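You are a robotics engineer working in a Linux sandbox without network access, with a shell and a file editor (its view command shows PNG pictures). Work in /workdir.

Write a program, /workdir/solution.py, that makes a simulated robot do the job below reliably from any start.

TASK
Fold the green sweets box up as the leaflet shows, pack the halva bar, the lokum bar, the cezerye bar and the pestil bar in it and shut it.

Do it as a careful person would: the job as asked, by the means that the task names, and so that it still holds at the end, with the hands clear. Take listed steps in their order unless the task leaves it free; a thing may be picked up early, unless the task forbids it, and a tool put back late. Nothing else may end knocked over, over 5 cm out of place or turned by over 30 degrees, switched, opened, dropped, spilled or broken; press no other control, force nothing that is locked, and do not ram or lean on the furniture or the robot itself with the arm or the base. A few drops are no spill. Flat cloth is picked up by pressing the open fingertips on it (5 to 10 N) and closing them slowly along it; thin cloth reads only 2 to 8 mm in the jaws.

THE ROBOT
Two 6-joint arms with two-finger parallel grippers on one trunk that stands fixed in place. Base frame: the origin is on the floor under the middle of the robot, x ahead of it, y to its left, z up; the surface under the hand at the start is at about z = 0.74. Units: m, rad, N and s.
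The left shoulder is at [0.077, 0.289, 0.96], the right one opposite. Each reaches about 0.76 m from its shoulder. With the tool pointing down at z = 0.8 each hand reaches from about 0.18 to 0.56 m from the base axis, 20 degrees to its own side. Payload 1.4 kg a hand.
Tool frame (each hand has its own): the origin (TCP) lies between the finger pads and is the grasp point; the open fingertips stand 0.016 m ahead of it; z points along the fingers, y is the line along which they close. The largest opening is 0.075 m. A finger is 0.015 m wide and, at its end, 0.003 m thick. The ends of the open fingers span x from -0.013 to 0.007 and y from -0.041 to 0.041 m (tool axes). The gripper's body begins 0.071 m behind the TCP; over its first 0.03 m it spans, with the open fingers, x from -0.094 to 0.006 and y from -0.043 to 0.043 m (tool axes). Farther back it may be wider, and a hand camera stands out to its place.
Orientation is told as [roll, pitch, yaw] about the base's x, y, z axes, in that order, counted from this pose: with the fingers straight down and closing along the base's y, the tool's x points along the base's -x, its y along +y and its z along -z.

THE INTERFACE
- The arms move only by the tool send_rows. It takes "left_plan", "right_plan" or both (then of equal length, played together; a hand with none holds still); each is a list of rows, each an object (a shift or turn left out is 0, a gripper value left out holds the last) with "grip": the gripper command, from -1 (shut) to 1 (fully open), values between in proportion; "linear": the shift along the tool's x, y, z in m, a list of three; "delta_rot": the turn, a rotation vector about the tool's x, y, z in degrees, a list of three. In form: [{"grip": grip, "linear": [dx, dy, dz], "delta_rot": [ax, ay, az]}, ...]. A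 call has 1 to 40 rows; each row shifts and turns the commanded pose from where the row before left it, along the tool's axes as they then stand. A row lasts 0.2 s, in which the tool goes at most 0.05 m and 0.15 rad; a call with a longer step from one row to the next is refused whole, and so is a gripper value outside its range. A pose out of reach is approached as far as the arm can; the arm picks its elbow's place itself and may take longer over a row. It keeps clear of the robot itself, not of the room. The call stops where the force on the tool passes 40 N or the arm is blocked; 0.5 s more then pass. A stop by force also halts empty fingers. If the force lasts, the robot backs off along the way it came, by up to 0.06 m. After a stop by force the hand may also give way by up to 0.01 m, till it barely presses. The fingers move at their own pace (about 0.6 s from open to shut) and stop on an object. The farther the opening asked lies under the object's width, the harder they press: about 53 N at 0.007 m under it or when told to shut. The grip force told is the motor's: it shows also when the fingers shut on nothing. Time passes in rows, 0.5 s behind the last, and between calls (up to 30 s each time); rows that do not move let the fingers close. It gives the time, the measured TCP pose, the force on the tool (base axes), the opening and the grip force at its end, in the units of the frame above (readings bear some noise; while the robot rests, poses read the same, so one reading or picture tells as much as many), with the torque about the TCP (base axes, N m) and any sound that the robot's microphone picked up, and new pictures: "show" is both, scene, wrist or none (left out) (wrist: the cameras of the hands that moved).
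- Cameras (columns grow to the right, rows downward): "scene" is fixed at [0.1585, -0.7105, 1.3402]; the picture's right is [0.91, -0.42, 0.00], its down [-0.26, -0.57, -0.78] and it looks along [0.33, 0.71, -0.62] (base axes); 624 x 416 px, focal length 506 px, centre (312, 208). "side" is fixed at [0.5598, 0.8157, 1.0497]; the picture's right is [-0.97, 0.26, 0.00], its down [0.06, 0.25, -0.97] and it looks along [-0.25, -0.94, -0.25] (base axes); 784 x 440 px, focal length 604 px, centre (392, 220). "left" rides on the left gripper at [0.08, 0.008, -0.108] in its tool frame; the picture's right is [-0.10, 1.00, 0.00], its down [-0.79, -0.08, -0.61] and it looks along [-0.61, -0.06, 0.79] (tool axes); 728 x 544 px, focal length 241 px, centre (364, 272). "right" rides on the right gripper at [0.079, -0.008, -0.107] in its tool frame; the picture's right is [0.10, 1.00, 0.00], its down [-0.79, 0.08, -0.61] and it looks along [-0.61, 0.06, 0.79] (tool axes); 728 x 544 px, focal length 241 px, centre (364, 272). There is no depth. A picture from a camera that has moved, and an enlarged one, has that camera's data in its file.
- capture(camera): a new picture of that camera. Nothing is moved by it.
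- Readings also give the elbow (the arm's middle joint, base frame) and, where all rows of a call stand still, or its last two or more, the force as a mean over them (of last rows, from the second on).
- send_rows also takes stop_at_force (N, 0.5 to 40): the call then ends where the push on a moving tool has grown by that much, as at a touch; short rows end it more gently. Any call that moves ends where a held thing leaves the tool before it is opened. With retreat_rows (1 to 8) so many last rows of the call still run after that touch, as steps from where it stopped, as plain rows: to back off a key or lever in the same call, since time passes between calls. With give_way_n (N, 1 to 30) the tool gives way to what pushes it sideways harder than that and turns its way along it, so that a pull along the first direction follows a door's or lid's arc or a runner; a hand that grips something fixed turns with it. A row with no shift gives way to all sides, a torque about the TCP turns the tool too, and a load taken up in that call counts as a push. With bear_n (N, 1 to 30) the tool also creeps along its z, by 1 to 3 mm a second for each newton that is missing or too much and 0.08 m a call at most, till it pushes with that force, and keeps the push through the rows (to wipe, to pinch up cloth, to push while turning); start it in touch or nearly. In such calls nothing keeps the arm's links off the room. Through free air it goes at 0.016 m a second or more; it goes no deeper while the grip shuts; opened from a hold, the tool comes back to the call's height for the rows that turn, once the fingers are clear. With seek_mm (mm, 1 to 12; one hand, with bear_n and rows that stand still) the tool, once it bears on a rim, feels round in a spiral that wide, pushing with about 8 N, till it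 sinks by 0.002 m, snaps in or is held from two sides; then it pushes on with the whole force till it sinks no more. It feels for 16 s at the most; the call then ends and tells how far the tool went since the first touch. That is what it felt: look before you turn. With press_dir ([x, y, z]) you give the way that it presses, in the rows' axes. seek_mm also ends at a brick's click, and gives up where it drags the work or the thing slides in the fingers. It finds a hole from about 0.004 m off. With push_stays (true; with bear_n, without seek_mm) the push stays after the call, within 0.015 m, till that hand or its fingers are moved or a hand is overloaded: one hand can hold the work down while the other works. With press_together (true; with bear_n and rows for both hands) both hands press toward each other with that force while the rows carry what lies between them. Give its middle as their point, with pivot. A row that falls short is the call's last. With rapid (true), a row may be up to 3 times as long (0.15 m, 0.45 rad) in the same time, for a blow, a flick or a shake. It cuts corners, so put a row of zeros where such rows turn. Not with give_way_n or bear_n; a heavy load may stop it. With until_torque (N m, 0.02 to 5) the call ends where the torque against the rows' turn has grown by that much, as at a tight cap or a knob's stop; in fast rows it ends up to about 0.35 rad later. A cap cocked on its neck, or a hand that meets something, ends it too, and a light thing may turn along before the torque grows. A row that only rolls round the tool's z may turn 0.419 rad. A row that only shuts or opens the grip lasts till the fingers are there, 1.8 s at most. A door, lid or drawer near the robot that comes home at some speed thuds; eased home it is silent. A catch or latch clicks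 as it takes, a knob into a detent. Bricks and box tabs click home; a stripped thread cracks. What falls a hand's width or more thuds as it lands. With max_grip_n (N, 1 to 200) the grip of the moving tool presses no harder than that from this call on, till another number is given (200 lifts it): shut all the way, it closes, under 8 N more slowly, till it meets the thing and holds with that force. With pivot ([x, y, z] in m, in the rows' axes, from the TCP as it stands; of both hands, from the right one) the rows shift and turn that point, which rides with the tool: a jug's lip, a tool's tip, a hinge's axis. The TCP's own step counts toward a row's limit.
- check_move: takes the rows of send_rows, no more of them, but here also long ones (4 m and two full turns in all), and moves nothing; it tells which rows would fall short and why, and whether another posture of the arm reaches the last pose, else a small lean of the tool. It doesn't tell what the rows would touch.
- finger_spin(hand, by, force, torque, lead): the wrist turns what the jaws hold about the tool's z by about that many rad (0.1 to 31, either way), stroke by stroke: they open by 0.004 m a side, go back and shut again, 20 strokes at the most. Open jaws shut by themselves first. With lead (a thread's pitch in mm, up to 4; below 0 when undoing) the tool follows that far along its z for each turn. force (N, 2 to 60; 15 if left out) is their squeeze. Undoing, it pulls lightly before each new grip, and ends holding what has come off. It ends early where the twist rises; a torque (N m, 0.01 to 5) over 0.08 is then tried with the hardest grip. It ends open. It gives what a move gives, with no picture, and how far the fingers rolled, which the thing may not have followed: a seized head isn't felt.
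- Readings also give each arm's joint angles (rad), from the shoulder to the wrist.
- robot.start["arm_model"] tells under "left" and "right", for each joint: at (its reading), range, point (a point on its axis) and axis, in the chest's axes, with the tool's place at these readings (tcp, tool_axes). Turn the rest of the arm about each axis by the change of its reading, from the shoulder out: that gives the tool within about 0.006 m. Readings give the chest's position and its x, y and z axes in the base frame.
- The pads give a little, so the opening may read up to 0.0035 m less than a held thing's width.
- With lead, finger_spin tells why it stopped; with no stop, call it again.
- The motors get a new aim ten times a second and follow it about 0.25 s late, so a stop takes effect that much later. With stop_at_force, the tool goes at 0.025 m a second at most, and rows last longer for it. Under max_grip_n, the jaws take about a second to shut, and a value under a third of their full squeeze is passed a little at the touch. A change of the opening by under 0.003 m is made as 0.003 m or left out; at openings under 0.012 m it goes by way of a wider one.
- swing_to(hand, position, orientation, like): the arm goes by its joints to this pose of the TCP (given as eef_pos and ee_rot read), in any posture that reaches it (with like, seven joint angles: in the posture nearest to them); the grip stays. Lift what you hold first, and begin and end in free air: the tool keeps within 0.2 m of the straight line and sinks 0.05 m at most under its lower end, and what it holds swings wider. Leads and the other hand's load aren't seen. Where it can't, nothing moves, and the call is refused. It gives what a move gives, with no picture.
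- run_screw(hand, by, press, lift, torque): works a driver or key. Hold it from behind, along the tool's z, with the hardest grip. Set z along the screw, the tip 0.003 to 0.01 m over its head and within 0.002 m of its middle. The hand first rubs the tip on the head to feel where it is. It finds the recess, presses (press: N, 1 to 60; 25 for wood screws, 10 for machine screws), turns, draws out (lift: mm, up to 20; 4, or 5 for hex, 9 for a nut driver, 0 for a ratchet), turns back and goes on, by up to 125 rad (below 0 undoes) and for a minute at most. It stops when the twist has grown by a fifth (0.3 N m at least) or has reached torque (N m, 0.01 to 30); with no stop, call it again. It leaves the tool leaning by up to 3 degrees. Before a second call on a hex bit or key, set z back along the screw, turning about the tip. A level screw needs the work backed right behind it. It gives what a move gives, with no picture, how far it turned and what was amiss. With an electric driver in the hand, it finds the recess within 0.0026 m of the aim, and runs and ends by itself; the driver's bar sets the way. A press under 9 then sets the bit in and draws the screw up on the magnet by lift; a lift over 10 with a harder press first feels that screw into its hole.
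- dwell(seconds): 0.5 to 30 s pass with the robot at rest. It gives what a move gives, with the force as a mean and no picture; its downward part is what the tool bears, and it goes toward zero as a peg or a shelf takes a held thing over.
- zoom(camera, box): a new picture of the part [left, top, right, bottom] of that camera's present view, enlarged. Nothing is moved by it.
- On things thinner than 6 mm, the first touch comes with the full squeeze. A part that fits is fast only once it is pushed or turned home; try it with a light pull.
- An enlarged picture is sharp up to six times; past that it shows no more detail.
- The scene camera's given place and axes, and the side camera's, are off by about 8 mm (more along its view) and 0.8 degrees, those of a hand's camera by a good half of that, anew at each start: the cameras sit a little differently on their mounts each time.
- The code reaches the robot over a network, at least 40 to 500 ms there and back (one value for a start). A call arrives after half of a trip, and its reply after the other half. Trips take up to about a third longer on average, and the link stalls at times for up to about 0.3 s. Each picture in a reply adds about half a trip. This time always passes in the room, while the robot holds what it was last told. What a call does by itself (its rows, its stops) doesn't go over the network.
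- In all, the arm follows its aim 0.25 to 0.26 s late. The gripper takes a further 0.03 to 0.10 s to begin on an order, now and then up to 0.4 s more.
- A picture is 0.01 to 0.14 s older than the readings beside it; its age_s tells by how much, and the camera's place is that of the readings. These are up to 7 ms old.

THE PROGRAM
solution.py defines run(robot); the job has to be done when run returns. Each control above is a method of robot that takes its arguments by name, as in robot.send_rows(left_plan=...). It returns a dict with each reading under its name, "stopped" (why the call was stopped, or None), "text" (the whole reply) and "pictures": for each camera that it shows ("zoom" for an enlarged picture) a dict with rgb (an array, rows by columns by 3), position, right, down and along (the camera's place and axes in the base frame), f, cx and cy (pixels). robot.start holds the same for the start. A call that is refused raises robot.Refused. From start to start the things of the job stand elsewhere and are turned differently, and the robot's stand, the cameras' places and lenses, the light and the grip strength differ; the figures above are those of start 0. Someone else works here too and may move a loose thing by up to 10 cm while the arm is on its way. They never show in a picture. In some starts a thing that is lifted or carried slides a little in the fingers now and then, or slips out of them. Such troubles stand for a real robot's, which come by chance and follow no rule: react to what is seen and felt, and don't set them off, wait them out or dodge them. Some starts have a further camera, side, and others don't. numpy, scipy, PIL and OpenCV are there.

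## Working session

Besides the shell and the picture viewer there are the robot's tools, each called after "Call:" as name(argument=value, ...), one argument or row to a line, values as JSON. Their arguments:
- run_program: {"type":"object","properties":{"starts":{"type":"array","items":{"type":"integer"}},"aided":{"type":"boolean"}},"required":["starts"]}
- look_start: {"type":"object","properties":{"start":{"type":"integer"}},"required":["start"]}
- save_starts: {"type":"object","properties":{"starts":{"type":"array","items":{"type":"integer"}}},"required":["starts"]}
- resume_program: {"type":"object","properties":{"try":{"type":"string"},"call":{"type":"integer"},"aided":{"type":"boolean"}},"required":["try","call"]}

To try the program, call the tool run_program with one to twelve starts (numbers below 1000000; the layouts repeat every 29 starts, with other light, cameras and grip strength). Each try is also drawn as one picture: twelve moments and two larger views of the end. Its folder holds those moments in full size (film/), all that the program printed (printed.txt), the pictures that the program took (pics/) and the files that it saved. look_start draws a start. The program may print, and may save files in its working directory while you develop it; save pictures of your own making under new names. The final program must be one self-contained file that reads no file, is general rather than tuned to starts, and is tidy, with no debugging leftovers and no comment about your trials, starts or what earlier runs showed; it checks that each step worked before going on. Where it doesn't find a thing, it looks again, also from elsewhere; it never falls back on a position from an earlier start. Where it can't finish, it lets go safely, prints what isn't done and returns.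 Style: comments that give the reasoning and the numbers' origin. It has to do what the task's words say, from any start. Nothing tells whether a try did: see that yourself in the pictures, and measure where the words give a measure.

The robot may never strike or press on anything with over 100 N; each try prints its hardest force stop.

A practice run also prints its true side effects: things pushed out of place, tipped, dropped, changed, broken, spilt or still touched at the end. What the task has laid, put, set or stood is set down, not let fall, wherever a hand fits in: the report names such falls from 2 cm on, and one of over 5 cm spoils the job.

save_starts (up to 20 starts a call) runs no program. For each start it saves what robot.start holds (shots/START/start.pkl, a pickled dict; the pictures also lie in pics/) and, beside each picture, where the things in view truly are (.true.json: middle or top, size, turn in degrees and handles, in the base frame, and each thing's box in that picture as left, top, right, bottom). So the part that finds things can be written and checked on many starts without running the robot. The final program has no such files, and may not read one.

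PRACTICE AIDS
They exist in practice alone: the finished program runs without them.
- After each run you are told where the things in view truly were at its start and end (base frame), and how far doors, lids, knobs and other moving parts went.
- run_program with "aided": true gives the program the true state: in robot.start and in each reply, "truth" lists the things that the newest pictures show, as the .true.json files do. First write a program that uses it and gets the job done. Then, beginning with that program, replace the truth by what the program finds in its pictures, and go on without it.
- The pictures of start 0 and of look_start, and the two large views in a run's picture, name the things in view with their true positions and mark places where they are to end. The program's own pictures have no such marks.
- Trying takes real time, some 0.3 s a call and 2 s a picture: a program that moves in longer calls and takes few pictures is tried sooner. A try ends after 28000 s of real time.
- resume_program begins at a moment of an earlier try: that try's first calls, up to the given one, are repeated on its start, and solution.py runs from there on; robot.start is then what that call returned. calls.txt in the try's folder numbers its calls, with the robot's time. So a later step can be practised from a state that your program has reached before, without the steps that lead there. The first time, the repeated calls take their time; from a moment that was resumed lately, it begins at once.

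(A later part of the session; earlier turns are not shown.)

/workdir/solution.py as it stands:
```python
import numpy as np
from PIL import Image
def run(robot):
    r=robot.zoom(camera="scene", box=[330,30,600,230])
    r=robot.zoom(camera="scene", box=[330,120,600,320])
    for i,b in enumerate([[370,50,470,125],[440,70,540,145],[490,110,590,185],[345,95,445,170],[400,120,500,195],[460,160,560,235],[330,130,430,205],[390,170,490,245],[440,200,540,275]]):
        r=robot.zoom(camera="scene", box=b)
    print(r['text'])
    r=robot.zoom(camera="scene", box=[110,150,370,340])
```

View /workdir/pics/leaf.png

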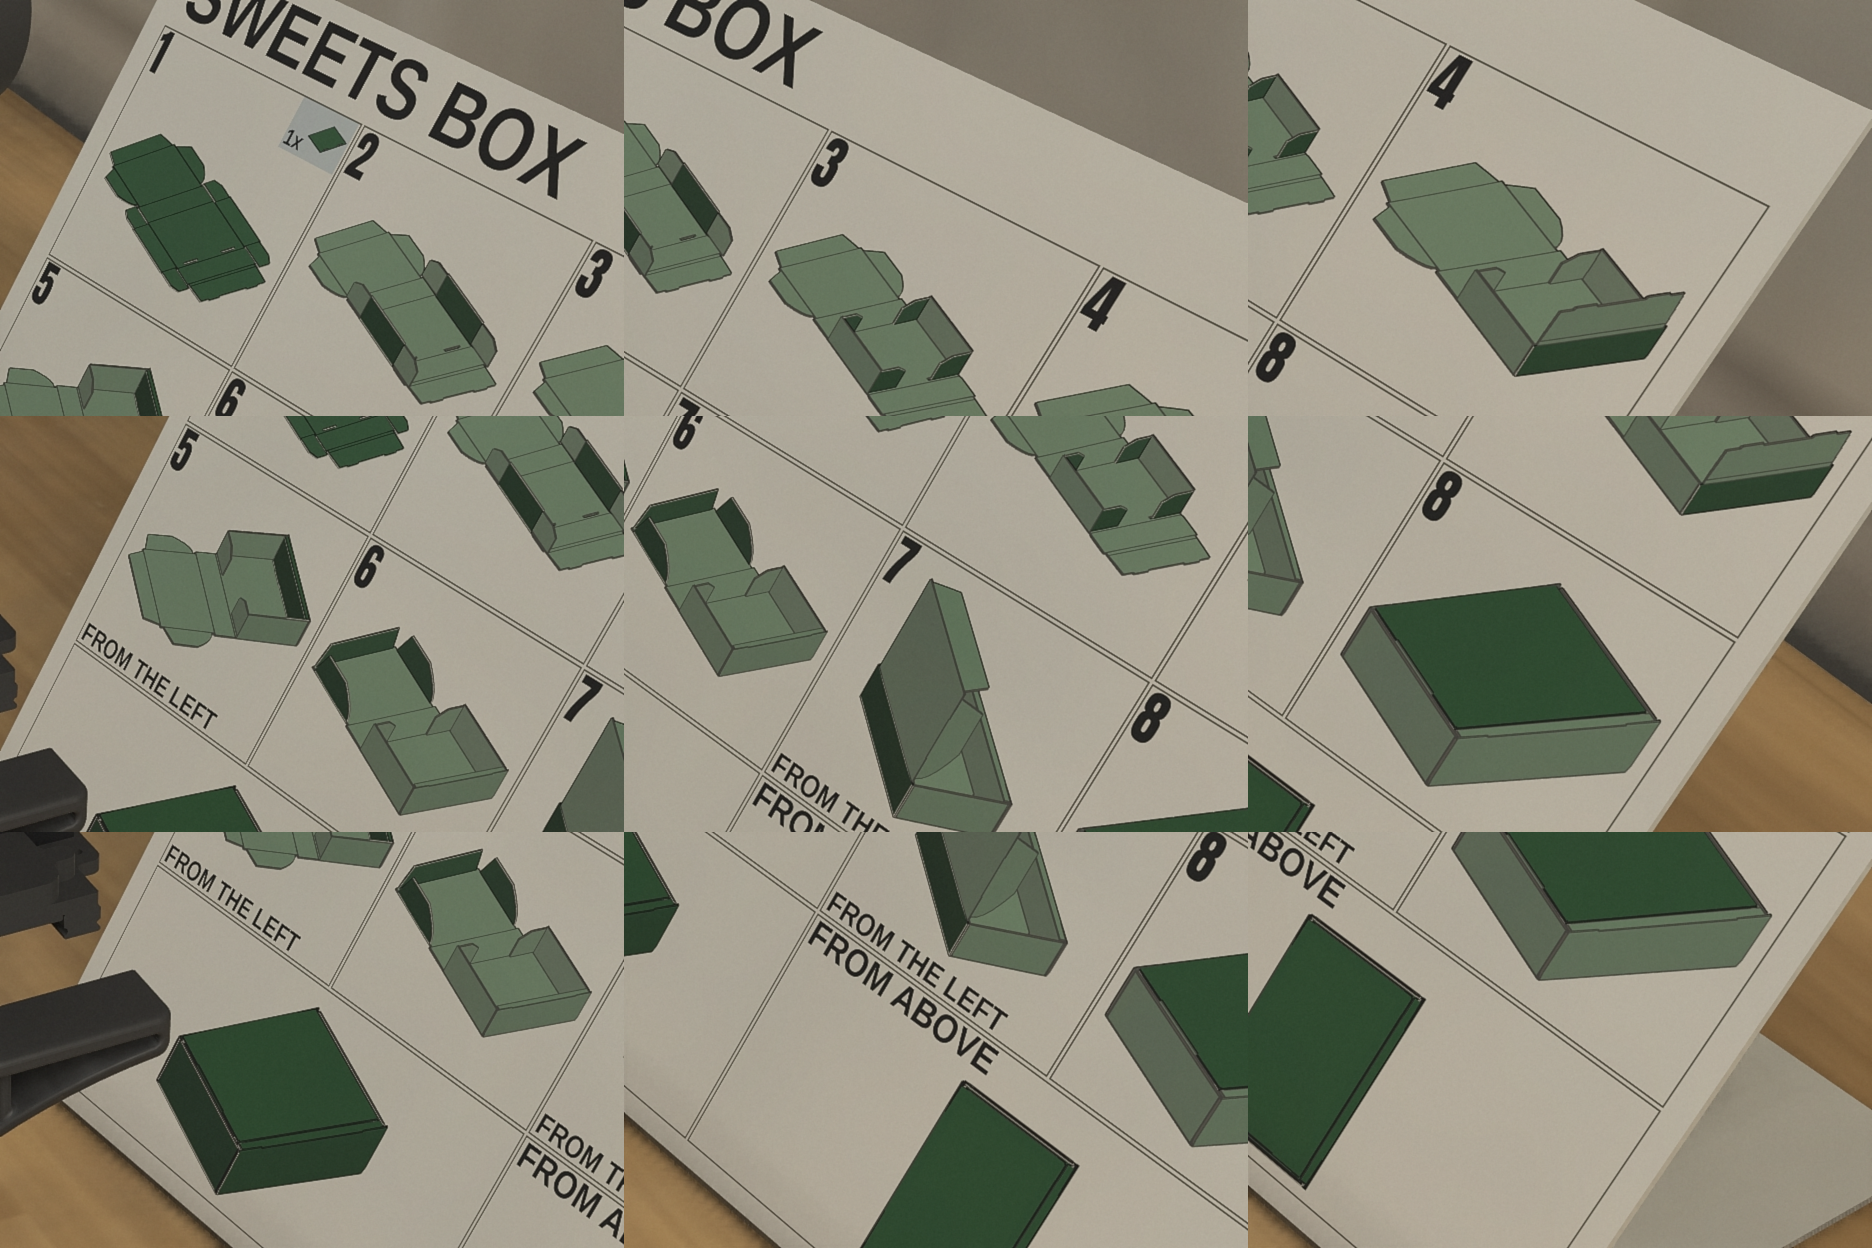

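```bash
cd /workdir; python3 -c "
from PIL import Image, ImageDraw
for part,rg in enumerate([range(0,15),range(15,29)]):
    o=Image.new('RGB',(416*4,277*4))
    for k,s in enumerate(rg):
        i=Image.open(f'shots/{s}/pics/000_scene.png').convert('RGB').resize((416,277)); ImageDraw.Draw(i).text((5,5),str(s),fill='yellow'); o.paste(i,((k%4)*416,(k//4)*277))
    o.save(f'pics/m{part}.png')
"
python3 -c "
import pickle
for s in range(29):
    d=pickle.load(open(f'shots/{s}/start.pkl','rb'))
    p=d['pictures']
    print(s,list(p),p['scene']['position'],p['scene']['rgb'].shape,p['scene']['f'],p['left']['rgb'].shape,p['left']['f'],p['side']['position'] if 'side' in p else None, d['left_eef_pos'],d['right_eef_pos'],d['chest position'])
"
```

```text
0 ['scene', 'right', 'left', 'side'] [ 0.1585 -0.7105  1.3402] (416, 624, 3) 505.8 (544, 728, 3) 240.8 [0.5598 0.8157 1.0497] [0.3193, 0.1073, 0.9491] [0.3344, -0.2088, 0.9492] [-0.0, 0.0, 0.9601]
1 ['scene', 'right', 'left', 'side'] [0.8532 0.4535 1.5836] (416, 624, 3) 453.3 (544, 728, 3) 240.8 [0.3223 0.8982 1.2237] [0.3544, 0.2891, 0.9491] [0.2597, -0.0731, 0.9751] [0.0, 0.0, 0.9601]
2 ['scene', 'right', 'left', 'side'] [0.3425 0.695  1.3408] (416, 624, 3) 461.5 (544, 728, 3) 240.8 [ 0.297  -0.984   1.0815] [0.261, 0.0716, 0.9776] [0.3818, -0.3006, 0.9497] [-0.0001, 0.0002, 0.9599]
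3 ['scene', 'right', 'left', 'side'] [ 0.0163 -0.0015  1.4722] (416, 624, 3) 272.4 (544, 728, 3) 240.8 [ 0.6352 -0.6976  1.139 ] [0.2864, 0.1715, 1.0096] [0.3151, -0.1034, 0.9498] [0.0, 0.0003, 0.96]
4 ['scene', 'right', 'left', 'side'] [ 0.8147 -0.2336  1.5887] (416, 624, 3) 535.6 (544, 728, 3) 240.8 [ 0.076  -0.8027  1.1668] [0.3009, 0.1297, 0.9512] [0.3039, -0.1354, 0.9896] [-0.0001, -0.0, 0.9601]
5 ['scene', 'right', 'left', 'side'] [ 0.0941 -0.6925  1.3925] (416, 624, 3) 486.5 (544, 728, 3) 240.8 [0.0798 0.7565 1.2522] [0.2562, 0.096, 1.005] [0.2993, -0.1445, 1.0182] [0.0001, -0.0001, 0.9599]
6 ['scene', 'right', 'left', 'side'] [ 0.0345 -1.2694  1.9853] (416, 624, 3) 571.5 (544, 728, 3) 240.8 [ 0.0241 -0.8462  1.1486] [0.2688, 0.0487, 0.9518] [0.3226, -0.2276, 0.9502] [-0.0, 0.0001, 0.9599]
7 ['scene', 'right', 'left', 'side'] [ 0.1065 -0.6399  1.5136] (416, 624, 3) 401.0 (544, 728, 3) 240.8 [0.2047 1.0765 1.1903] [0.2735, 0.01, 0.9514] [0.3035, -0.2509, 0.9974] [0.0001, -0.0001, 0.96]
8 ['scene', 'right', 'left', 'side'] [0.749  0.4102 1.6038] (416, 624, 3) 457.2 (544, 728, 3) 240.8 [0.2893 0.9683 1.0696] [0.2972, 0.309, 0.9781] [0.2699, -0.0004, 0.9505] [-0.0002, -0.0001, 0.96]
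9 ['scene', 'right', 'left', 'side'] [0.2111 0.6443 1.3335] (416, 624, 3) 413.5 (544, 728, 3) 240.8 [ 0.0056 -0.83    1.234 ] [0.2715, 0.0289, 0.9526] [0.3173, -0.2343, 0.9887] [0.0, 0.0002, 0.9601]
10 ['scene', 'right', 'left', 'side'] [ 0.0139 -0.0172  1.4723] (416, 624, 3) 299.3 (544, 728, 3) 240.8 [ 0.6155 -0.8623  1.2718] [0.2688, 0.0504, 0.9505] [0.3203, -0.2329, 1.0072] [0.0001, -0.0002, 0.9601]
11 ['scene', 'right', 'left', 'side'] [0.4054 0.5965 1.5554] (416, 624, 3) 374.4 (544, 728, 3) 240.8 [0.4114 1.2023 1.1889] [0.2576, 0.0878, 1.0034] [0.2542, -0.0993, 1.0082] [0.0001, 0.0, 0.96]
12 ['scene', 'right', 'left', 'side'] [ 0.1346 -0.7142  1.5243] (416, 624, 3) 491.2 (544, 728, 3) 240.8 [ 0.4503 -1.3027  1.1708] [0.3127, 0.1117, 0.9881] [0.2956, -0.1535, 0.9808] [0.0001, -0.0002, 0.9601]
13 ['scene', 'right', 'left', 'side'] [ 0.2199 -1.0789  1.6064] (416, 624, 3) 571.5 (544, 728, 3) 240.8 [-0.255  -1.4316  1.5235] [0.2695, 0.0498, 0.9775] [0.308, -0.2454, 1.0259] [-0.0001, 0.0001, 0.9601]
14 ['scene', 'right', 'left', 'side'] [-0.2215 -1.1762  1.8844] (416, 624, 3) 571.5 (544, 728, 3) 240.8 [ 0.2054 -0.8396  1.0715] [0.3409, 0.2028, 0.971] [0.3179, -0.0929, 0.95] [0.0001, 0.0, 0.96]
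15 ['scene', 'right', 'left', 'side'] [-0.0814  1.8278  1.9307] (416, 624, 3) 571.5 (544, 728, 3) 240.8 [0.1576 0.842  1.1222] [0.322, 0.2213, 0.9492] [0.2639, -0.0554, 0.9501] [0.0001, 0.0, 0.96]
16 ['scene', 'right', 'left', 'side'] [9.0000e-04 1.0371e+00 1.5674e+00] (416, 624, 3) 571.5 (544, 728, 3) 240.8 [-0.0441 -1.0794  1.1006] [0.3505, 0.2355, 0.9493] [0.3114, -0.1145, 0.9499] [-0.0001, -0.0, 0.9601]
17 ['scene', 'right', 'left', 'side'] [-0.0518 -0.485   1.7012] (416, 624, 3) 427.5 (544, 728, 3) 240.8 [ 0.6472 -0.8461  1.1426] [0.3255, 0.2256, 0.9811] [0.3619, -0.4669, 0.9488] [-0.0, -0.0001, 0.9599]
18 ['scene', 'right', 'left', 'side'] [0.7938 0.6388 1.606 ] (416, 624, 3) 458.6 (544, 728, 3) 240.8 [0.0961 1.2961 1.2217] [0.3462, 0.1927, 0.9489] [0.3183, -0.0983, 0.9498] [-0.0, 0.0, 0.9601]
19 ['scene', 'right', 'left', 'side'] [ 0.2508 -0.6232  1.68  ] (416, 624, 3) 543.2 (544, 728, 3) 240.8 [-0.0289 -1.2632  1.2555] [0.2659, 0.0484, 0.9535] [0.2235, -0.5073, 0.996] [-0.0, 0.0001, 0.96]
20 ['scene', 'right', 'left', 'side'] [0.5376 0.6478 1.379 ] (416, 624, 3) 457.6 (544, 728, 3) 240.8 [0.1138 1.0963 1.2788] [0.2631, 0.0642, 1.0022] [0.3284, -0.2181, 0.9759] [-0.0, 0.0001, 0.9601]
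21 ['scene', 'right', 'left', 'side'] [0.6747 0.7176 1.5023] (416, 624, 3) 448.0 (544, 728, 3) 240.8 [0.025  0.9065 1.2249] [0.2935, 0.1616, 1.0065] [0.3203, -0.0862, 0.9499] [0.0001, -0.0001, 0.9601]
22 ['scene', 'right', 'left', 'side'] [0.7017 0.5971 1.4523] (416, 624, 3) 499.5 (544, 728, 3) 240.8 [0.0345 0.8142 1.2062] [0.3051, 0.333, 1.0147] [0.2699, 0.0077, 0.9517] [0.0, 0.0001, 0.9601]
23 ['scene', 'right', 'left', 'side'] [ 0.7213 -0.2313  1.5952] (416, 624, 3) 424.2 (544, 728, 3) 240.8 [-0.1155  1.2662  1.105 ] [0.3676, 0.3222, 0.9509] [0.2693, -0.0215, 0.9512] [-0.0001, 0.0, 0.9601]
24 ['scene', 'right', 'left', 'side'] [ 0.0152 -0.6676  1.4176] (416, 624, 3) 567.3 (544, 728, 3) 240.8 [-0.1248 -1.4904  1.4465] [0.2553, 0.0952, 1.0122] [0.3001, -0.1417, 1.0165] [0.0, -0.0, 0.9601]
25 ['scene', 'right', 'left', 'side'] [0.7089 0.6547 1.5129] (416, 624, 3) 480.0 (544, 728, 3) 240.8 [ 0.1573 -0.7338  1.0728] [0.3033, 0.1359, 1.01] [0.3125, -0.1159, 0.9505] [-0.0001, 0.0001, 0.96]
26 ['scene', 'right', 'left', 'side'] [0.8248 0.673  1.5187] (416, 624, 3) 449.4 (544, 728, 3) 240.8 [ 0.1778 -0.6667  1.201 ] [0.2373, 0.4963, 0.9849] [0.3234, -0.0801, 0.9502] [-0.0, 0.0, 0.9601]
27 ['scene', 'right', 'left', 'side'] [0.1317 0.7547 1.4151] (416, 624, 3) 514.7 (544, 728, 3) 240.8 [0.3894 1.2618 1.179 ] [0.2926, 0.1594, 0.9944] [0.3137, -0.1067, 0.9739] [-0.0002, 0.0, 0.9599]
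28 ['scene', 'right', 'left', 'side'] [0.3417 0.6982 1.4993] (416, 624, 3) 399.6 (544, 728, 3) 240.8 [ 0.035  -0.609   1.1388] [0.3377, 0.2039, 0.9491] [0.2672, -0.0363, 0.9509] [-0.0002, 0.0, 0.96]
```

View /workdir/pics/m0.png

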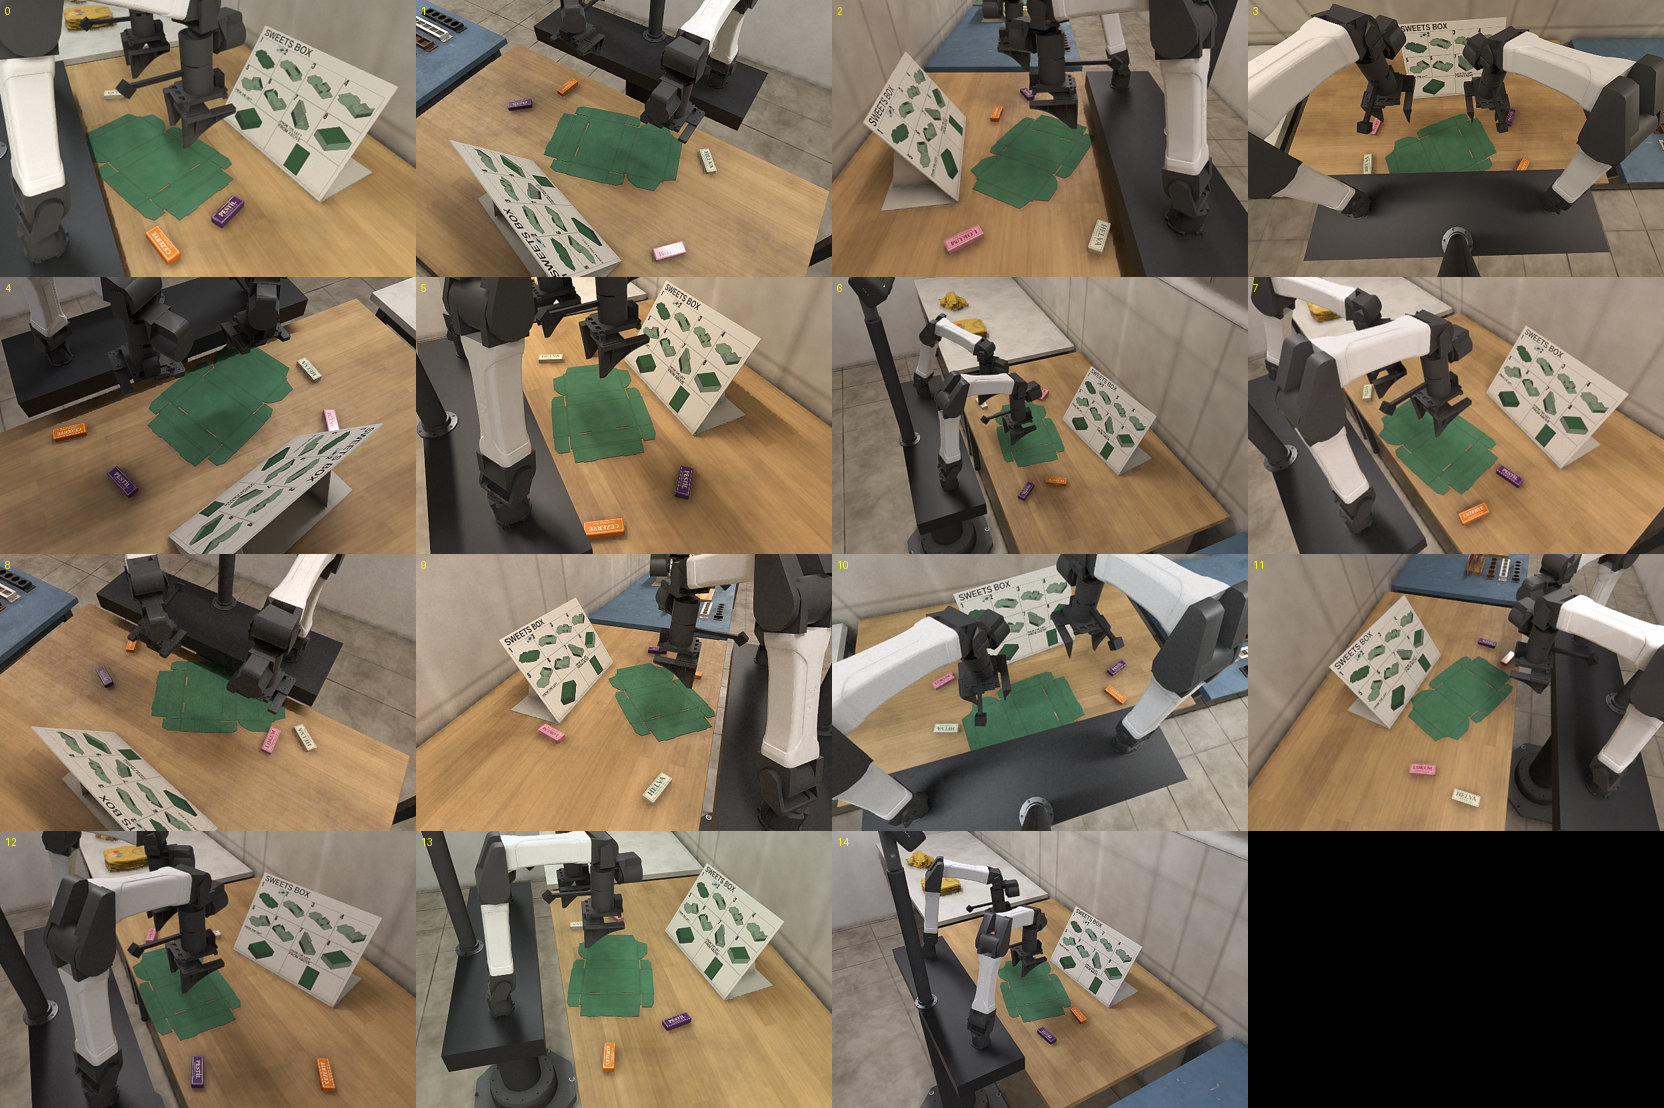

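View /workdir/pics/m1.png

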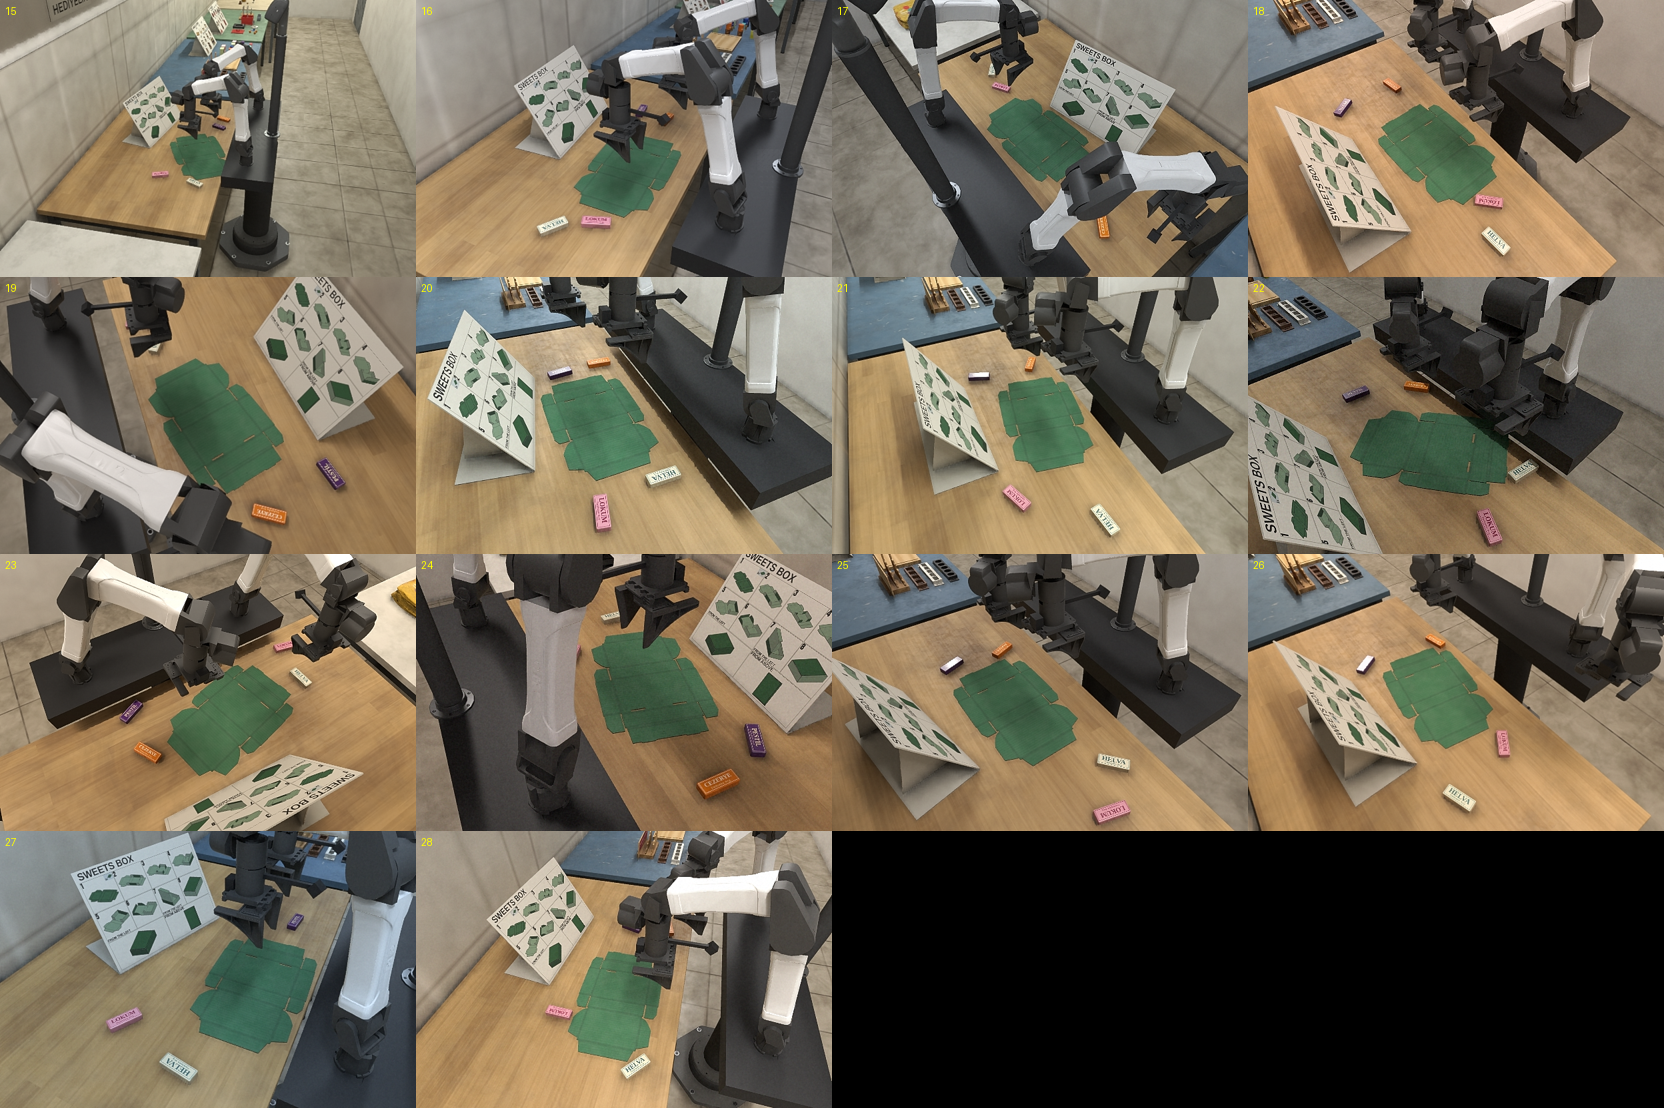

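```bash
cd /workdir; cat > geo.py <<'EOF'
import json,glob,numpy as np,collections
D=collections.defaultdict(lambda: collections.defaultdict(list))
for s in range(29):
    T={}
    for f in glob.glob(f'shots/{s}/pics/*.true.json'):
        for t in json.load(open(f))['things']: T[t['name']]=t
    b=T['green sweets box']
    c=np.array(b['centre']); 
    # refine yaw with far parts
    a=np.radians(b['yaw'])
    R=np.array([[np.cos(a),-np.sin(a),0],[np.sin(a),np.cos(a),0],[0,0,1]])
    for n,t in T.items():
        if 'box ' in n:
            for k in ['centre','pivot','top']:
                if k in t: D[n][k].append(R.T@(np.array(t[k])-c))
            if 'handles' in t: D[n]['h'].append(R.T@(np.array(t['handles'][0])-c))
            if 'axis' in t: D[n]['axis'].append(R.T@np.array(t['axis']))
    print(s,[n[17:] for n in T if 'box ' in n])
for n in sorted(D):
    print(n[17:],{k:(np.round(np.mean(v,0)*1000,1).tolist()) for k,v in D[n].items()},len(list(D[n].values())[0]))
EOF
python3 geo.py; python3 -c "import numpy,scipy,cv2,PIL;print(numpy.__version__,scipy.__version__,cv2.__version__,PIL.__version__)"; python3 -c "import matplotlib" ; which gcc g++ cc
```

```text
0 ['inside', 'lid', 'wall top', 'inner wall', 'right lid wing', 'front wall', 'left front ear', 'lid flap', 'back wall', 'right back ear', 'left side']
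1 ['inside', 'lid flap', 'lid', 'right lid wing', 'left front ear', 'left lid wing', 'left side', 'back wall', 'right back ear', 'left back ear', 'front wall']
2 ['inside', 'right front ear', 'left lid wing', 'left back ear', 'inner wall', 'wall top', 'front wall', 'right side', 'left side', 'lid', 'back wall']
3 ['inside', 'wall top', 'front wall', 'inner wall', 'left front ear', 'right front ear', 'left side', 'right side', 'right lid wing', 'lid', 'back wall']
4 ['inside', 'back wall', 'lid', 'right back ear', 'right lid wing', 'left back ear', 'left lid wing', 'right side', 'inner wall', 'left front ear', 'wall top']
5 ['inside', 'left back ear', 'left side', 'inner wall', 'wall top', 'front wall', 'left lid wing', 'back wall', 'left front ear', 'lid', 'right front ear']
6 ['inside', 'left back ear', 'left front ear', 'left lid wing', 'inner wall', 'left side', 'wall top', 'front wall', 'back wall', 'lid', 'lid flap']
7 ['inside', 'left lid wing', 'lid', 'lid flap', 'left back ear', 'back wall', 'left front ear', 'left side', 'front wall', 'wall top', 'inner wall']
8 ['inside', 'front wall', 'wall top', 'inner wall', 'left front ear', 'right lid wing', 'left side', 'right back ear', 'lid', 'right front ear', 'back wall']
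9 ['inside', 'inner wall', 'wall top', 'front wall', 'left front ear', 'right back ear', 'right front ear', 'right side', 'right lid wing', 'back wall', 'left side']
10 ['inside', 'lid', 'back wall', 'right lid wing', 'right back ear', 'lid flap', 'left lid wing', 'left back ear', 'inner wall', 'right side', 'wall top']
11 ['inside', 'left front ear', 'left side', 'left back ear', 'inner wall', 'wall top', 'front wall', 'left lid wing', 'back wall', 'right front ear', 'lid']
12 ['inside', 'left front ear', 'back wall', 'inner wall', 'left back ear', 'wall top', 'front wall', 'lid', 'left lid wing', 'left side', 'lid flap']
13 ['inside', 'left lid wing', 'left back ear', 'left side', 'lid', 'back wall', 'inner wall', 'wall top', 'front wall', 'left front ear', 'lid flap']
14 ['inside', 'left front ear', 'left side', 'front wall', 'wall top', 'left lid wing', 'inner wall', 'left back ear', 'lid flap', 'lid', 'back wall']
15 ['inside', 'lid', 'left front ear', 'left side', 'back wall', 'right lid wing', 'lid flap', 'right back ear', 'left lid wing', 'front wall', 'left back ear']
16 ['inside', 'left front ear', 'left lid wing', 'lid flap', 'lid', 'left back ear', 'inner wall', 'left side', 'wall top', 'front wall', 'back wall']
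17 ['inside', 'lid', 'lid flap', 'left lid wing', 'back wall', 'right lid wing', 'left back ear', 'right back ear', 'left side', 'right side', 'front wall']
18 ['inside', 'left lid wing', 'left front ear', 'left back ear', 'lid', 'left side', 'back wall', 'lid flap', 'wall top', 'inner wall', 'front wall']
19 ['inside', 'left lid wing', 'lid flap', 'lid', 'left back ear', 'back wall', 'right lid wing', 'left side', 'right back ear', 'left front ear', 'right side']
20 ['inside', 'inner wall', 'wall top', 'front wall', 'left front ear', 'left lid wing', 'left back ear', 'lid', 'back wall', 'right front ear', 'left side']
21 ['inside', 'front wall', 'wall top', 'inner wall', 'right front ear', 'left front ear', 'right side', 'left side', 'left lid wing', 'back wall', 'left back ear']
22 ['inside', 'right back ear', 'right side', 'right lid wing', 'back wall', 'lid', 'right front ear', 'left front ear', 'lid flap', 'front wall', 'left back ear']
23 ['inside', 'right lid wing', 'right back ear', 'inner wall', 'wall top', 'front wall', 'left front ear', 'lid', 'back wall', 'right side', 'lid flap']
24 ['inside', 'left front ear', 'left back ear', 'wall top', 'inner wall', 'front wall', 'left lid wing', 'left side', 'back wall', 'lid', 'right front ear']
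25 ['inside', 'left front ear', 'left side', 'front wall', 'wall top', 'inner wall', 'left lid wing', 'left back ear', 'lid', 'back wall', 'lid flap']
26 ['inside', 'left front ear', 'left side', 'wall top', 'inner wall', 'front wall', 'left back ear', 'back wall', 'right front ear', 'right side', 'left lid wing']
27 ['inside', 'wall top', 'front wall', 'inner wall', 'left front ear', 'lid', 'back wall', 'left lid wing', 'lid flap', 'right front ear', 'left side']
28 ['inside', 'left back ear', 'left lid wing', 'left side', 'left front ear', 'back wall', 'lid', 'lid flap', 'inner wall', 'front wall', 'wall top']
back wall {'centre': [-0.0, 89.3, 0.0], 'pivot': [-0.0, 66.6, 0.0], 'axis': [1000.0, 0.3, 0.0]} 29
front wall {'centre': [0.0, -89.2, 0.0], 'pivot': [-0.1, -66.6, 0.0], 'axis': [-1000.0, 0.2, 0.0]} 26
inner wall {'centre': [-0.1, -140.4, 0.0], 'pivot': [0.0, -118.3, 0.0], 'h': [-0.1, -154.6, 0.0], 'axis': [-1000.1, -0.4, 0.0]} 24
inside {'top': [-0.0, 1.7, 2.0]} 29
left back ear {'centre': [-118.9, 88.8, 0.0], 'pivot': [-119.7, 63.3, 0.0], 'h': [-109.8, 107.8, 0.0], 'axis': [999.6, 0.3, 0.0]} 23
left front ear {'centre': [-119.0, -91.7, 0.0], 'pivot': [-119.8, -63.1, 0.0], 'h': [-109.8, -113.9, 0.0], 'axis': [-1000.3, -0.6, 0.0]} 26
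left lid wing {'centre': [-108.6, 176.3, 0.0], 'pivot': [-91.9, 173.5, 0.0], 'h': [-120.8, 186.4, 0.0], 'axis': [-0.1, 999.4, 0.0]} 23
left side {'centre': [-119.1, 0.1, 0.0], 'pivot': [-96.5, 0.0, 0.0], 'axis': [0.3, 999.8, 0.0]} 25
lid {'centre': [-0.0, 173.3, 0.0], 'pivot': [-0.1, 111.5, 0.0], 'axis': [1000.0, 0.6, 0.0]} 26
lid flap {'centre': [0.2, 252.7, 0.0], 'pivot': [0.2, 234.5, 0.0], 'h': [0.2, 263.6, 0.0], 'axis': [999.5, -0.5, 0.0]} 18
right back ear {'centre': [118.8, 88.7, 0.0], 'pivot': [119.6, 63.2, 0.0], 'h': [114.6, 107.8, 0.0], 'axis': [1000.2, 0.8, 0.0]} 11
right front ear {'centre': [119.0, -91.7, 0.0], 'pivot': [119.7, -63.0, 0.0], 'h': [114.6, -113.7, 0.0], 'axis': [-1000.9, -1.0, 0.0]} 12
right lid wing {'centre': [108.5, 176.1, 0.0], 'pivot': [91.7, 173.4, 0.0], 'h': [120.5, 186.6, 0.0], 'axis': [1.1, -1000.6, 0.0]} 12
right side {'centre': [119.1, 0.2, 0.0], 'pivot': [96.4, 0.2, 0.0], 'axis': [1.4, -999.8, 0.0]} 11
wall top {'centre': [-0.0, -115.1, 0.0], 'pivot': [-0.1, -111.5, 0.0], 'axis': [-1000.1, -0.4, 0.0]} 24
2.3.5 1.16.1 4.12.0 12.3.0Traceback (most recent call last):
  File "<string>", line 1, in <module>
    import matplotlib
ModuleNotFoundError: No module named 'matplotlib'
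which: no gcc in (/usr/local/sbin:/usr/local/bin:/usr/sbin:/usr/bin:/sbin:/bin)
which: no g++ in (/usr/local/sbin:/usr/local/bin:/usr/sbin:/usr/bin:/sbin:/bin)
which: no cc in (/usr/local/sbin:/usr/local/bin:/usr/sbin:/usr/bin:/sbin:/bin)
```

```bash
cd /workdir; mkdir -p dev; cat > dev/base.py <<'EOF'
import numpy as np, cv2, time, pickle
from scipy.spatial.transform import Rotation as Rot
R0=np.diag([-1.,1.,-1.])
def rot_of(rpy): return Rot.from_euler('xyz',rpy).as_matrix()@R0
def rpy_of(R): return Rot.from_matrix(R@R0).as_euler('xyz')
def rv(v): return Rot.from_rotvec(v).as_matrix()
def lg(R): return Rot.from_matrix(R).as_rotvec()
def Rz(d): return rv([0,0,np.radians(d)])
def Ry(d): return rv([0,np.radians(d),0])
def Rx(d): return rv([np.radians(d),0,0])
class Dev:
    def __init__(s,robot):
        s.r=robot; s.last=robot.start
        s.cmd={h:[np.array(s.last[h+'_eef_pos']),rot_of(s.last[h+'_ee_rot'])] for h in('left','right')}
        s.log=[]
    def pose(s,h): return np.array(s.last[h+'_eef_pos']),rot_of(s.last[h+'_ee_rot'])
    def rows(s,h,p,R=None,grip=None,step=0.04,turn=0.13,n=None):
        p0,Ra=s.cmd[h]; R=Ra if R is None else R; p=np.array(p,float)
        w=lg(Ra.T@R)
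        n=n or max(1,int(np.ceil(max(np.linalg.norm(p-p0)/step,np.linalg.norm(w)/turn))))
        out=[]
        for i in range(n):
            Ri=Ra@rv(w*i/n)
            row={'linear':(Ri.T@(p-p0)/n).tolist(),'delta_rot':np.degrees(w/n).tolist()}
            if grip is not None: row['grip']=grip
            out.append(row)
        s.cmd[h]=[p,R]
        return out
    def go(s,h,p,R=None,grip=None,step=0.04,turn=0.13,n=None,**kw):
        rows=s.rows(h,p,R,grip,step,turn,n)
        while rows:
            s.last=s.r.send_rows(**{h+'_plan':rows[:40]},**kw); rows=rows[40:]
        s.say(h); return s.last
    def say(s,h):
        p,R=s.pose(h); r=s.last
        print(h,'t',r['t'],'pos',p,'err',np.round((p-s.cmd[h][0])*1000,1),'rot err',np.round(np.degrees(lg(R@s.cmd[h][1].T)),1),'F',r[h+'_ft_force'],'w',r[h+'_grip_width'],'stop',r['stopped'])
    def zoom_at(s,cam,pic,P,half):
        d=np.array(P)-pic['position']; z=d@pic['along']
        u=pic['cx']+pic['f']*(d@pic['right'])/z; v=pic['cy']+pic['f']*(d@pic['down'])/z
        H,W=pic['rgb'].shape[:2]; hw=max(half*pic['f']/z,W/12); hh=hw*H/W
        u=np.clip(u,hw,W-hw); v=np.clip(v,hh,H-hh)
        return s.r.zoom(camera=cam,box=[int(u-hw),int(v-hh),int(u+hw),int(v+hh)])
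EOF
cat > dev/mk.sh <<'EOF'
#!/bin/bash
# usage: mk.sh file... -> solution.py
cat "$@" > /workdir/solution.py
EOF
chmod +x dev/mk.sh
cat > dev/e1.py <<'EOF'
def run(robot):
    d=Dev(robot); S=robot.start['pictures']
    d.go('left',[0.25,0.42,0.95],R0)
    d.go('right',[0.36,0.0,0.85],R0)
    r=d.go('right',[0.36,0.0,0.85],R0,show='both'); print(r['text'])
    d.zoom_at('side',S['side'],[0.38,0,0.90],0.15)
    d.go('right',[0.36,0.0,0.85],R0,grip=-1,show='wrist')
    d.zoom_at('side',S['side'],[0.38,0,0.90],0.15)
    d.go('right',[0.36,0.0,0.85],Rz(90)@R0,grip=-1)
    d.zoom_at('side',S['side'],[0.36,0,0.90],0.15)
    d.zoom_at('side',S['side'],[0.36,0,0.85],0.05)
    d.go('right',[0.36,0.0,0.85],Rz(90)@R0,grip=1)
    d.zoom_at('side',S['side'],[0.36,0,0.90],0.15)
    d.zoom_at('side',S['side'],[0.36,0,0.85],0.05)
    d.zoom_at('side',S['side'],[0.3,0.2,0.74],0.05)
    r=d.go('right',[0.39,-0.05,0.90],Rz(21)@Ry(35)@R0,grip=1,show='wrist'); print(r['text'])
EOF
dev/mk.sh dev/base.py dev/e1.py
```

```text
(no output)
```

Call:
run_program(
  starts=[0],
  aided=true,
)

```text
start 0: the program ran to its end; ended at 12 s after 14 calls; force stops 0; side effects: none; picture: runs/004_start0/film.png
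truly, at the start (base frame, m): green sweets box middle [0.334, -0.073, 0.741], turned 21.0 degrees; halva bar middle [0.301, 0.329, 0.749], turned 162.0 degrees; green sweets box inside top [0.333, -0.072, 0.743], turned 21.0 degrees; lokum bar middle [0.517, 0.267, 0.749], turned -113.0 degrees; cezerye bar middle [0.25, -0.306, 0.749], turned 104.0 degrees; pestil bar middle [0.412, -0.285, 0.749], turned 25.0 degrees; green sweets box lid middle [0.272, 0.089, 0.741], turned to -0.0 degrees (shut 90.0, open 0.0); green sweets box wall top middle [0.374, -0.181, 0.741], turned to -0.0 degrees (shut 90.0, open 0.0); green sweets box inner wall middle [0.383, -0.205, 0.741], turned to 0.0 degrees (shut 90.0, open 0.0); green sweets box right lid wing middle [0.373, 0.13, 0.741], turned to 0.0 degrees (shut 90.0, open 0.0); green sweets box front wall middle [0.365, -0.157, 0.741], turned to -0.0 degrees (shut 90.0, open 0.0); green sweets box left front ear middle [0.255, -0.201, 0.741], turned to -0.0 degrees (shut 90.0, open 0.0); green sweets box lid flap middle [0.244, 0.163, 0.741], turned to 0.0 degrees (shut 90.0, open 0.0); green sweets box back wall middle [0.302, 0.01, 0.741], turned to -0.0 degrees (shut 90.0, open 0.0); green sweets box right back ear middle [0.413, 0.052, 0.741], turned to 0.0 degrees (shut 90.0, open 0.0); green sweets box left side middle [0.222, -0.116, 0.741], turned to 0.0 degrees (shut 90.0, open 0.0)
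truly, at the end (base frame, m): green sweets box middle [0.334, -0.073, 0.741], turned 21.0 degrees; halva bar middle [0.301, 0.329, 0.749], turned 162.0 degrees; green sweets box inside top [0.333, -0.072, 0.743], turned 21.0 degrees; lokum bar middle [0.517, 0.267, 0.749], turned -113.0 degrees; cezerye bar middle [0.25, -0.306, 0.749], turned 104.0 degrees; pestil bar middle [0.412, -0.285, 0.749], turned 25.0 degrees; green sweets box back wall middle [0.302, 0.01, 0.741], turned to -0.0 degrees (shut 90.0, open 0.0); green sweets box right back ear middle [0.413, 0.052, 0.741], turned to 0.0 degrees (shut 90.0, open 0.0); green sweets box right side middle [0.445, -0.031, 0.741], turned to 0.0 degrees (shut 90.0, open 0.0); green sweets box lid middle [0.272, 0.089, 0.741], turned to -0.0 degrees (shut 90.0, open 0.0); green sweets box right lid wing middle [0.373, 0.13, 0.741], turned to 0.0 degrees (shut 90.0, open 0.0); green sweets box front wall middle [0.365, -0.157, 0.741], turned to -0.0 degrees (shut 90.0, open 0.0); green sweets box right front ear middle [0.477, -0.117, 0.741], turned to -0.0 degrees (shut 90.0, open 0.0); green sweets box wall top middle [0.374, -0.181, 0.741], turned to -0.0 degrees (shut 90.0, open 0.0); green sweets box left back ear middle [0.191, -0.033, 0.741], turned to 0.0 degrees (shut 90.0, open 0.0); green sweets box left side middle [0.222, -0.116, 0.741], turned to 0.0 degrees (shut 90.0, open 0.0)
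truly, parts that move: green sweets box lid turns from 90 (shut) to 0 (open) degrees: -0 at the start, -0 to -0 on the way, -0 at the end; green sweets box wall top turns from 90 (shut) to 0 (open) degrees: -0 at the start, -0 to -0 on the way, -0 at the end; green sweets box inner wall turns from 90 (shut) to 0 (open) degrees: 0 at the start, 0 to 0 on the way, 0 at the end; green sweets box right lid wing turns from 90 (shut) to 0 (open) degrees: 0 at the start, 0 to 0 on the way, 0 at the end; green sweets box front wall turns from 90 (shut) to 0 (open) degrees: -0 at the start, -0 to -0 on the way, -0 at the end; green sweets box left front ear turns from 90 (shut) to 0 (open) degrees: -0 at the start, -0 to -0 on the way, -0 at the end; green sweets box lid flap turns from 90 (shut) to 0 (open) degrees: 0 at the start, 0 to 0 on the way, 0 at the end; green sweets box back wall turns from 90 (shut) to 0 (open) degrees: -0 at the start, -0 to -0 on the way, -0 at the end
574 -0.0013  0.8544] err [-2.6 -1.3  4.4] rot err [0.9 0.1 1.5] F [-4.9, -4.4, -1.1] w 0.0751 stop None
right t 4.9 pos [3.583e-01 1.000e-04 8.549e-01] err [-1.7  0.1  4.9] rot err [ 0.9 -0.2  0.7] F [-5.8, -5.9, -1.2] w 0.0751 stop None
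t: 4.9
left_eef_pos: [0.2431, 0.4188, 0.9508]
left_ee_rot: [0.007, 0.014, 0.011]
left_ft_force: [-3.3, -1.8, -2.5]
left_mean force: [-3.12, -2.38, -1.19]
left_ft_torque: [0.06, 0.07, 0.06]
left_grip_width: 0.0751
left_grip_force: 0.0
left_joint angles: [-0.475, -0.044, 0.0, 1.988, 1.206, 1.583, -0.463]
left_elbow: [0.0681, 0.304, 1.224]
right_eef_pos: [0.3583, 0.0001, 0.8549]
right_ee_rot: [0.016, -0.004, 0.012]
right_ft_force: [-5.8, -5.9, -1.2]
right_mean force: [-5.92, -5.76, -1.01]
right_ft_torque: [0.09, -0.01, 0.05]
right_grip_width: 0.0751
right_grip_force: 0.0
right_joint angles: [0.717, 0.78, 0.0, 1.239, 1.108, 1.56, 0.705]
right_elbow: [0.215, -0.1653, 1.148]
right joints allow a turn about the tool's z of: [1.222, -2.793]
chest position: [-0.0, 0.0, 0.9601]
chest axes: [[1.0, 0.0, 0.0], [0.0, 1.0, 0.0], [0.0, 0.0, 1.0]]
right t 6.2 pos [0.3596 0.0009 0.8563] err [-0.4  0.9  6.3] rot err [ 0.9 -0.4  0.6] F [-6.8, -4.9, -0.4] w 0.0 stop None
right t 9.5 pos [ 0.3582 -0.0028  0.844 ] err [-1.8 -2.8 -6. ] rot err [-0.8  1.2 -2.7] F [6.2, 5.8, 0.4] w 0.0 stop None
right t 10.8 pos [ 0.3593 -0.0015  0.8439] err [-0.7 -1.5 -6.1] rot err [-0.6  1.1 -1. ] F [4.3, 3.2, -0.5] w 0.0751 stop None
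right t 12.4 pos [ 0.3683 -0.0112  0.8691] err [-21.7  38.8 -30.9] rot err [ 22.9 -16.2  48.4] F [-7.7, -8.1, -1.7] w 0.0751 stop None
t: 12.4
left_eef_pos: [0.2437, 0.4187, 0.9509]
left_ee_rot: [0.009, 0.012, 0.01]
left_ft_force: [-2.6, -1.8, -0.4]
left_ft_torque: [0.03, 0.06, 0.09]
left_grip_width: 0.0751
left_grip_force: 0.1
left_joint angles: [-0.475, -0.044, 0.0, 1.986, 1.206, 1.583, -0.463]
left_elbow: [0.0681, 0.304, 1.224]
right_eef_pos: [0.3683, -0.0112, 0.8691]
right_ee_rot: [0.073, 0.14, 1.255]
right_ft_force: [-7.7, -8.1, -1.7]
right_ft_torque: [0.05, 0.0, 0.04]
right_grip_width: 0.0751
right_grip_force: 0.1
right_joint angles: [0.796, 1.033, 0.0, 0.756, 1.51, 1.566, -0.454]
right_elbow: [0.2331, -0.1239, 1.0952]
right hand out of reach, approached as far as the arm can: row 4 (row 4: joint 4 at its end (1 is at the shoulder); short by 0.006 m and 0.087 rad)
right joints allow a turn about the tool's z of: [0.175, -1.571]
chest position: [-0.0, 0.0, 0.9601]
chest axes: [[1.0, 0.0, 0.0], [0.0, 1.0, 0.0], [0.0, 0.0, 1.0]]
```

```bash
cd /workdir; ls runs/004_start0/pics/*.png; cat > dev/mont.py <<'EOF'
import sys,glob
from PIL import Image, ImageDraw
# usage: mont.py out cols width files...
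out,cols,w=sys.argv[1],int(sys.argv[2]),int(sys.argv[3]); fs=sys.argv[4:]
ims=[]
for f in fs:
    i=Image.open(f).convert('RGB'); i=i.resize((w,int(i.size[1]*w/i.size[0])),Image.LANCZOS); ImageDraw.Draw(i).text((4,4),f.split('/')[-1],fill='yellow'); ims.append(i)
rows=[ims[k:k+cols] for k in range(0,len(ims),cols)]
H=[max(i.size[1] for i in r) for r in rows]
o=Image.new('RGB',(w*cols,sum(H))); y=0
for r,h in zip(rows,H):
    for k,i in enumerate(r): o.paste(i,(k*w,y))
    y+=h
o.save(out)
EOF
python3 dev/mont.py pics/a.png 2 784 runs/004_start0/pics/*zoom.png runs/004_start0/pics/003_right.png
```

```text
runs/004_start0/pics/000_left.png
runs/004_start0/pics/000_right.png
runs/004_start0/pics/000_scene.png
runs/004_start0/pics/000_side.png
runs/004_start0/pics/003_right.png
runs/004_start0/pics/003_scene.png
runs/004_start0/pics/004_zoom.png
runs/004_start0/pics/005_right.png
runs/004_start0/pics/006_zoom.png
runs/004_start0/pics/008_zoom.png
runs/004_start0/pics/009_zoom.png
runs/004_start0/pics/012_zoom.png
runs/004_start0/pics/013_zoom.png
runs/004_start0/pics/014_zoom.png
runs/004_start0/pics/015_right.png
```

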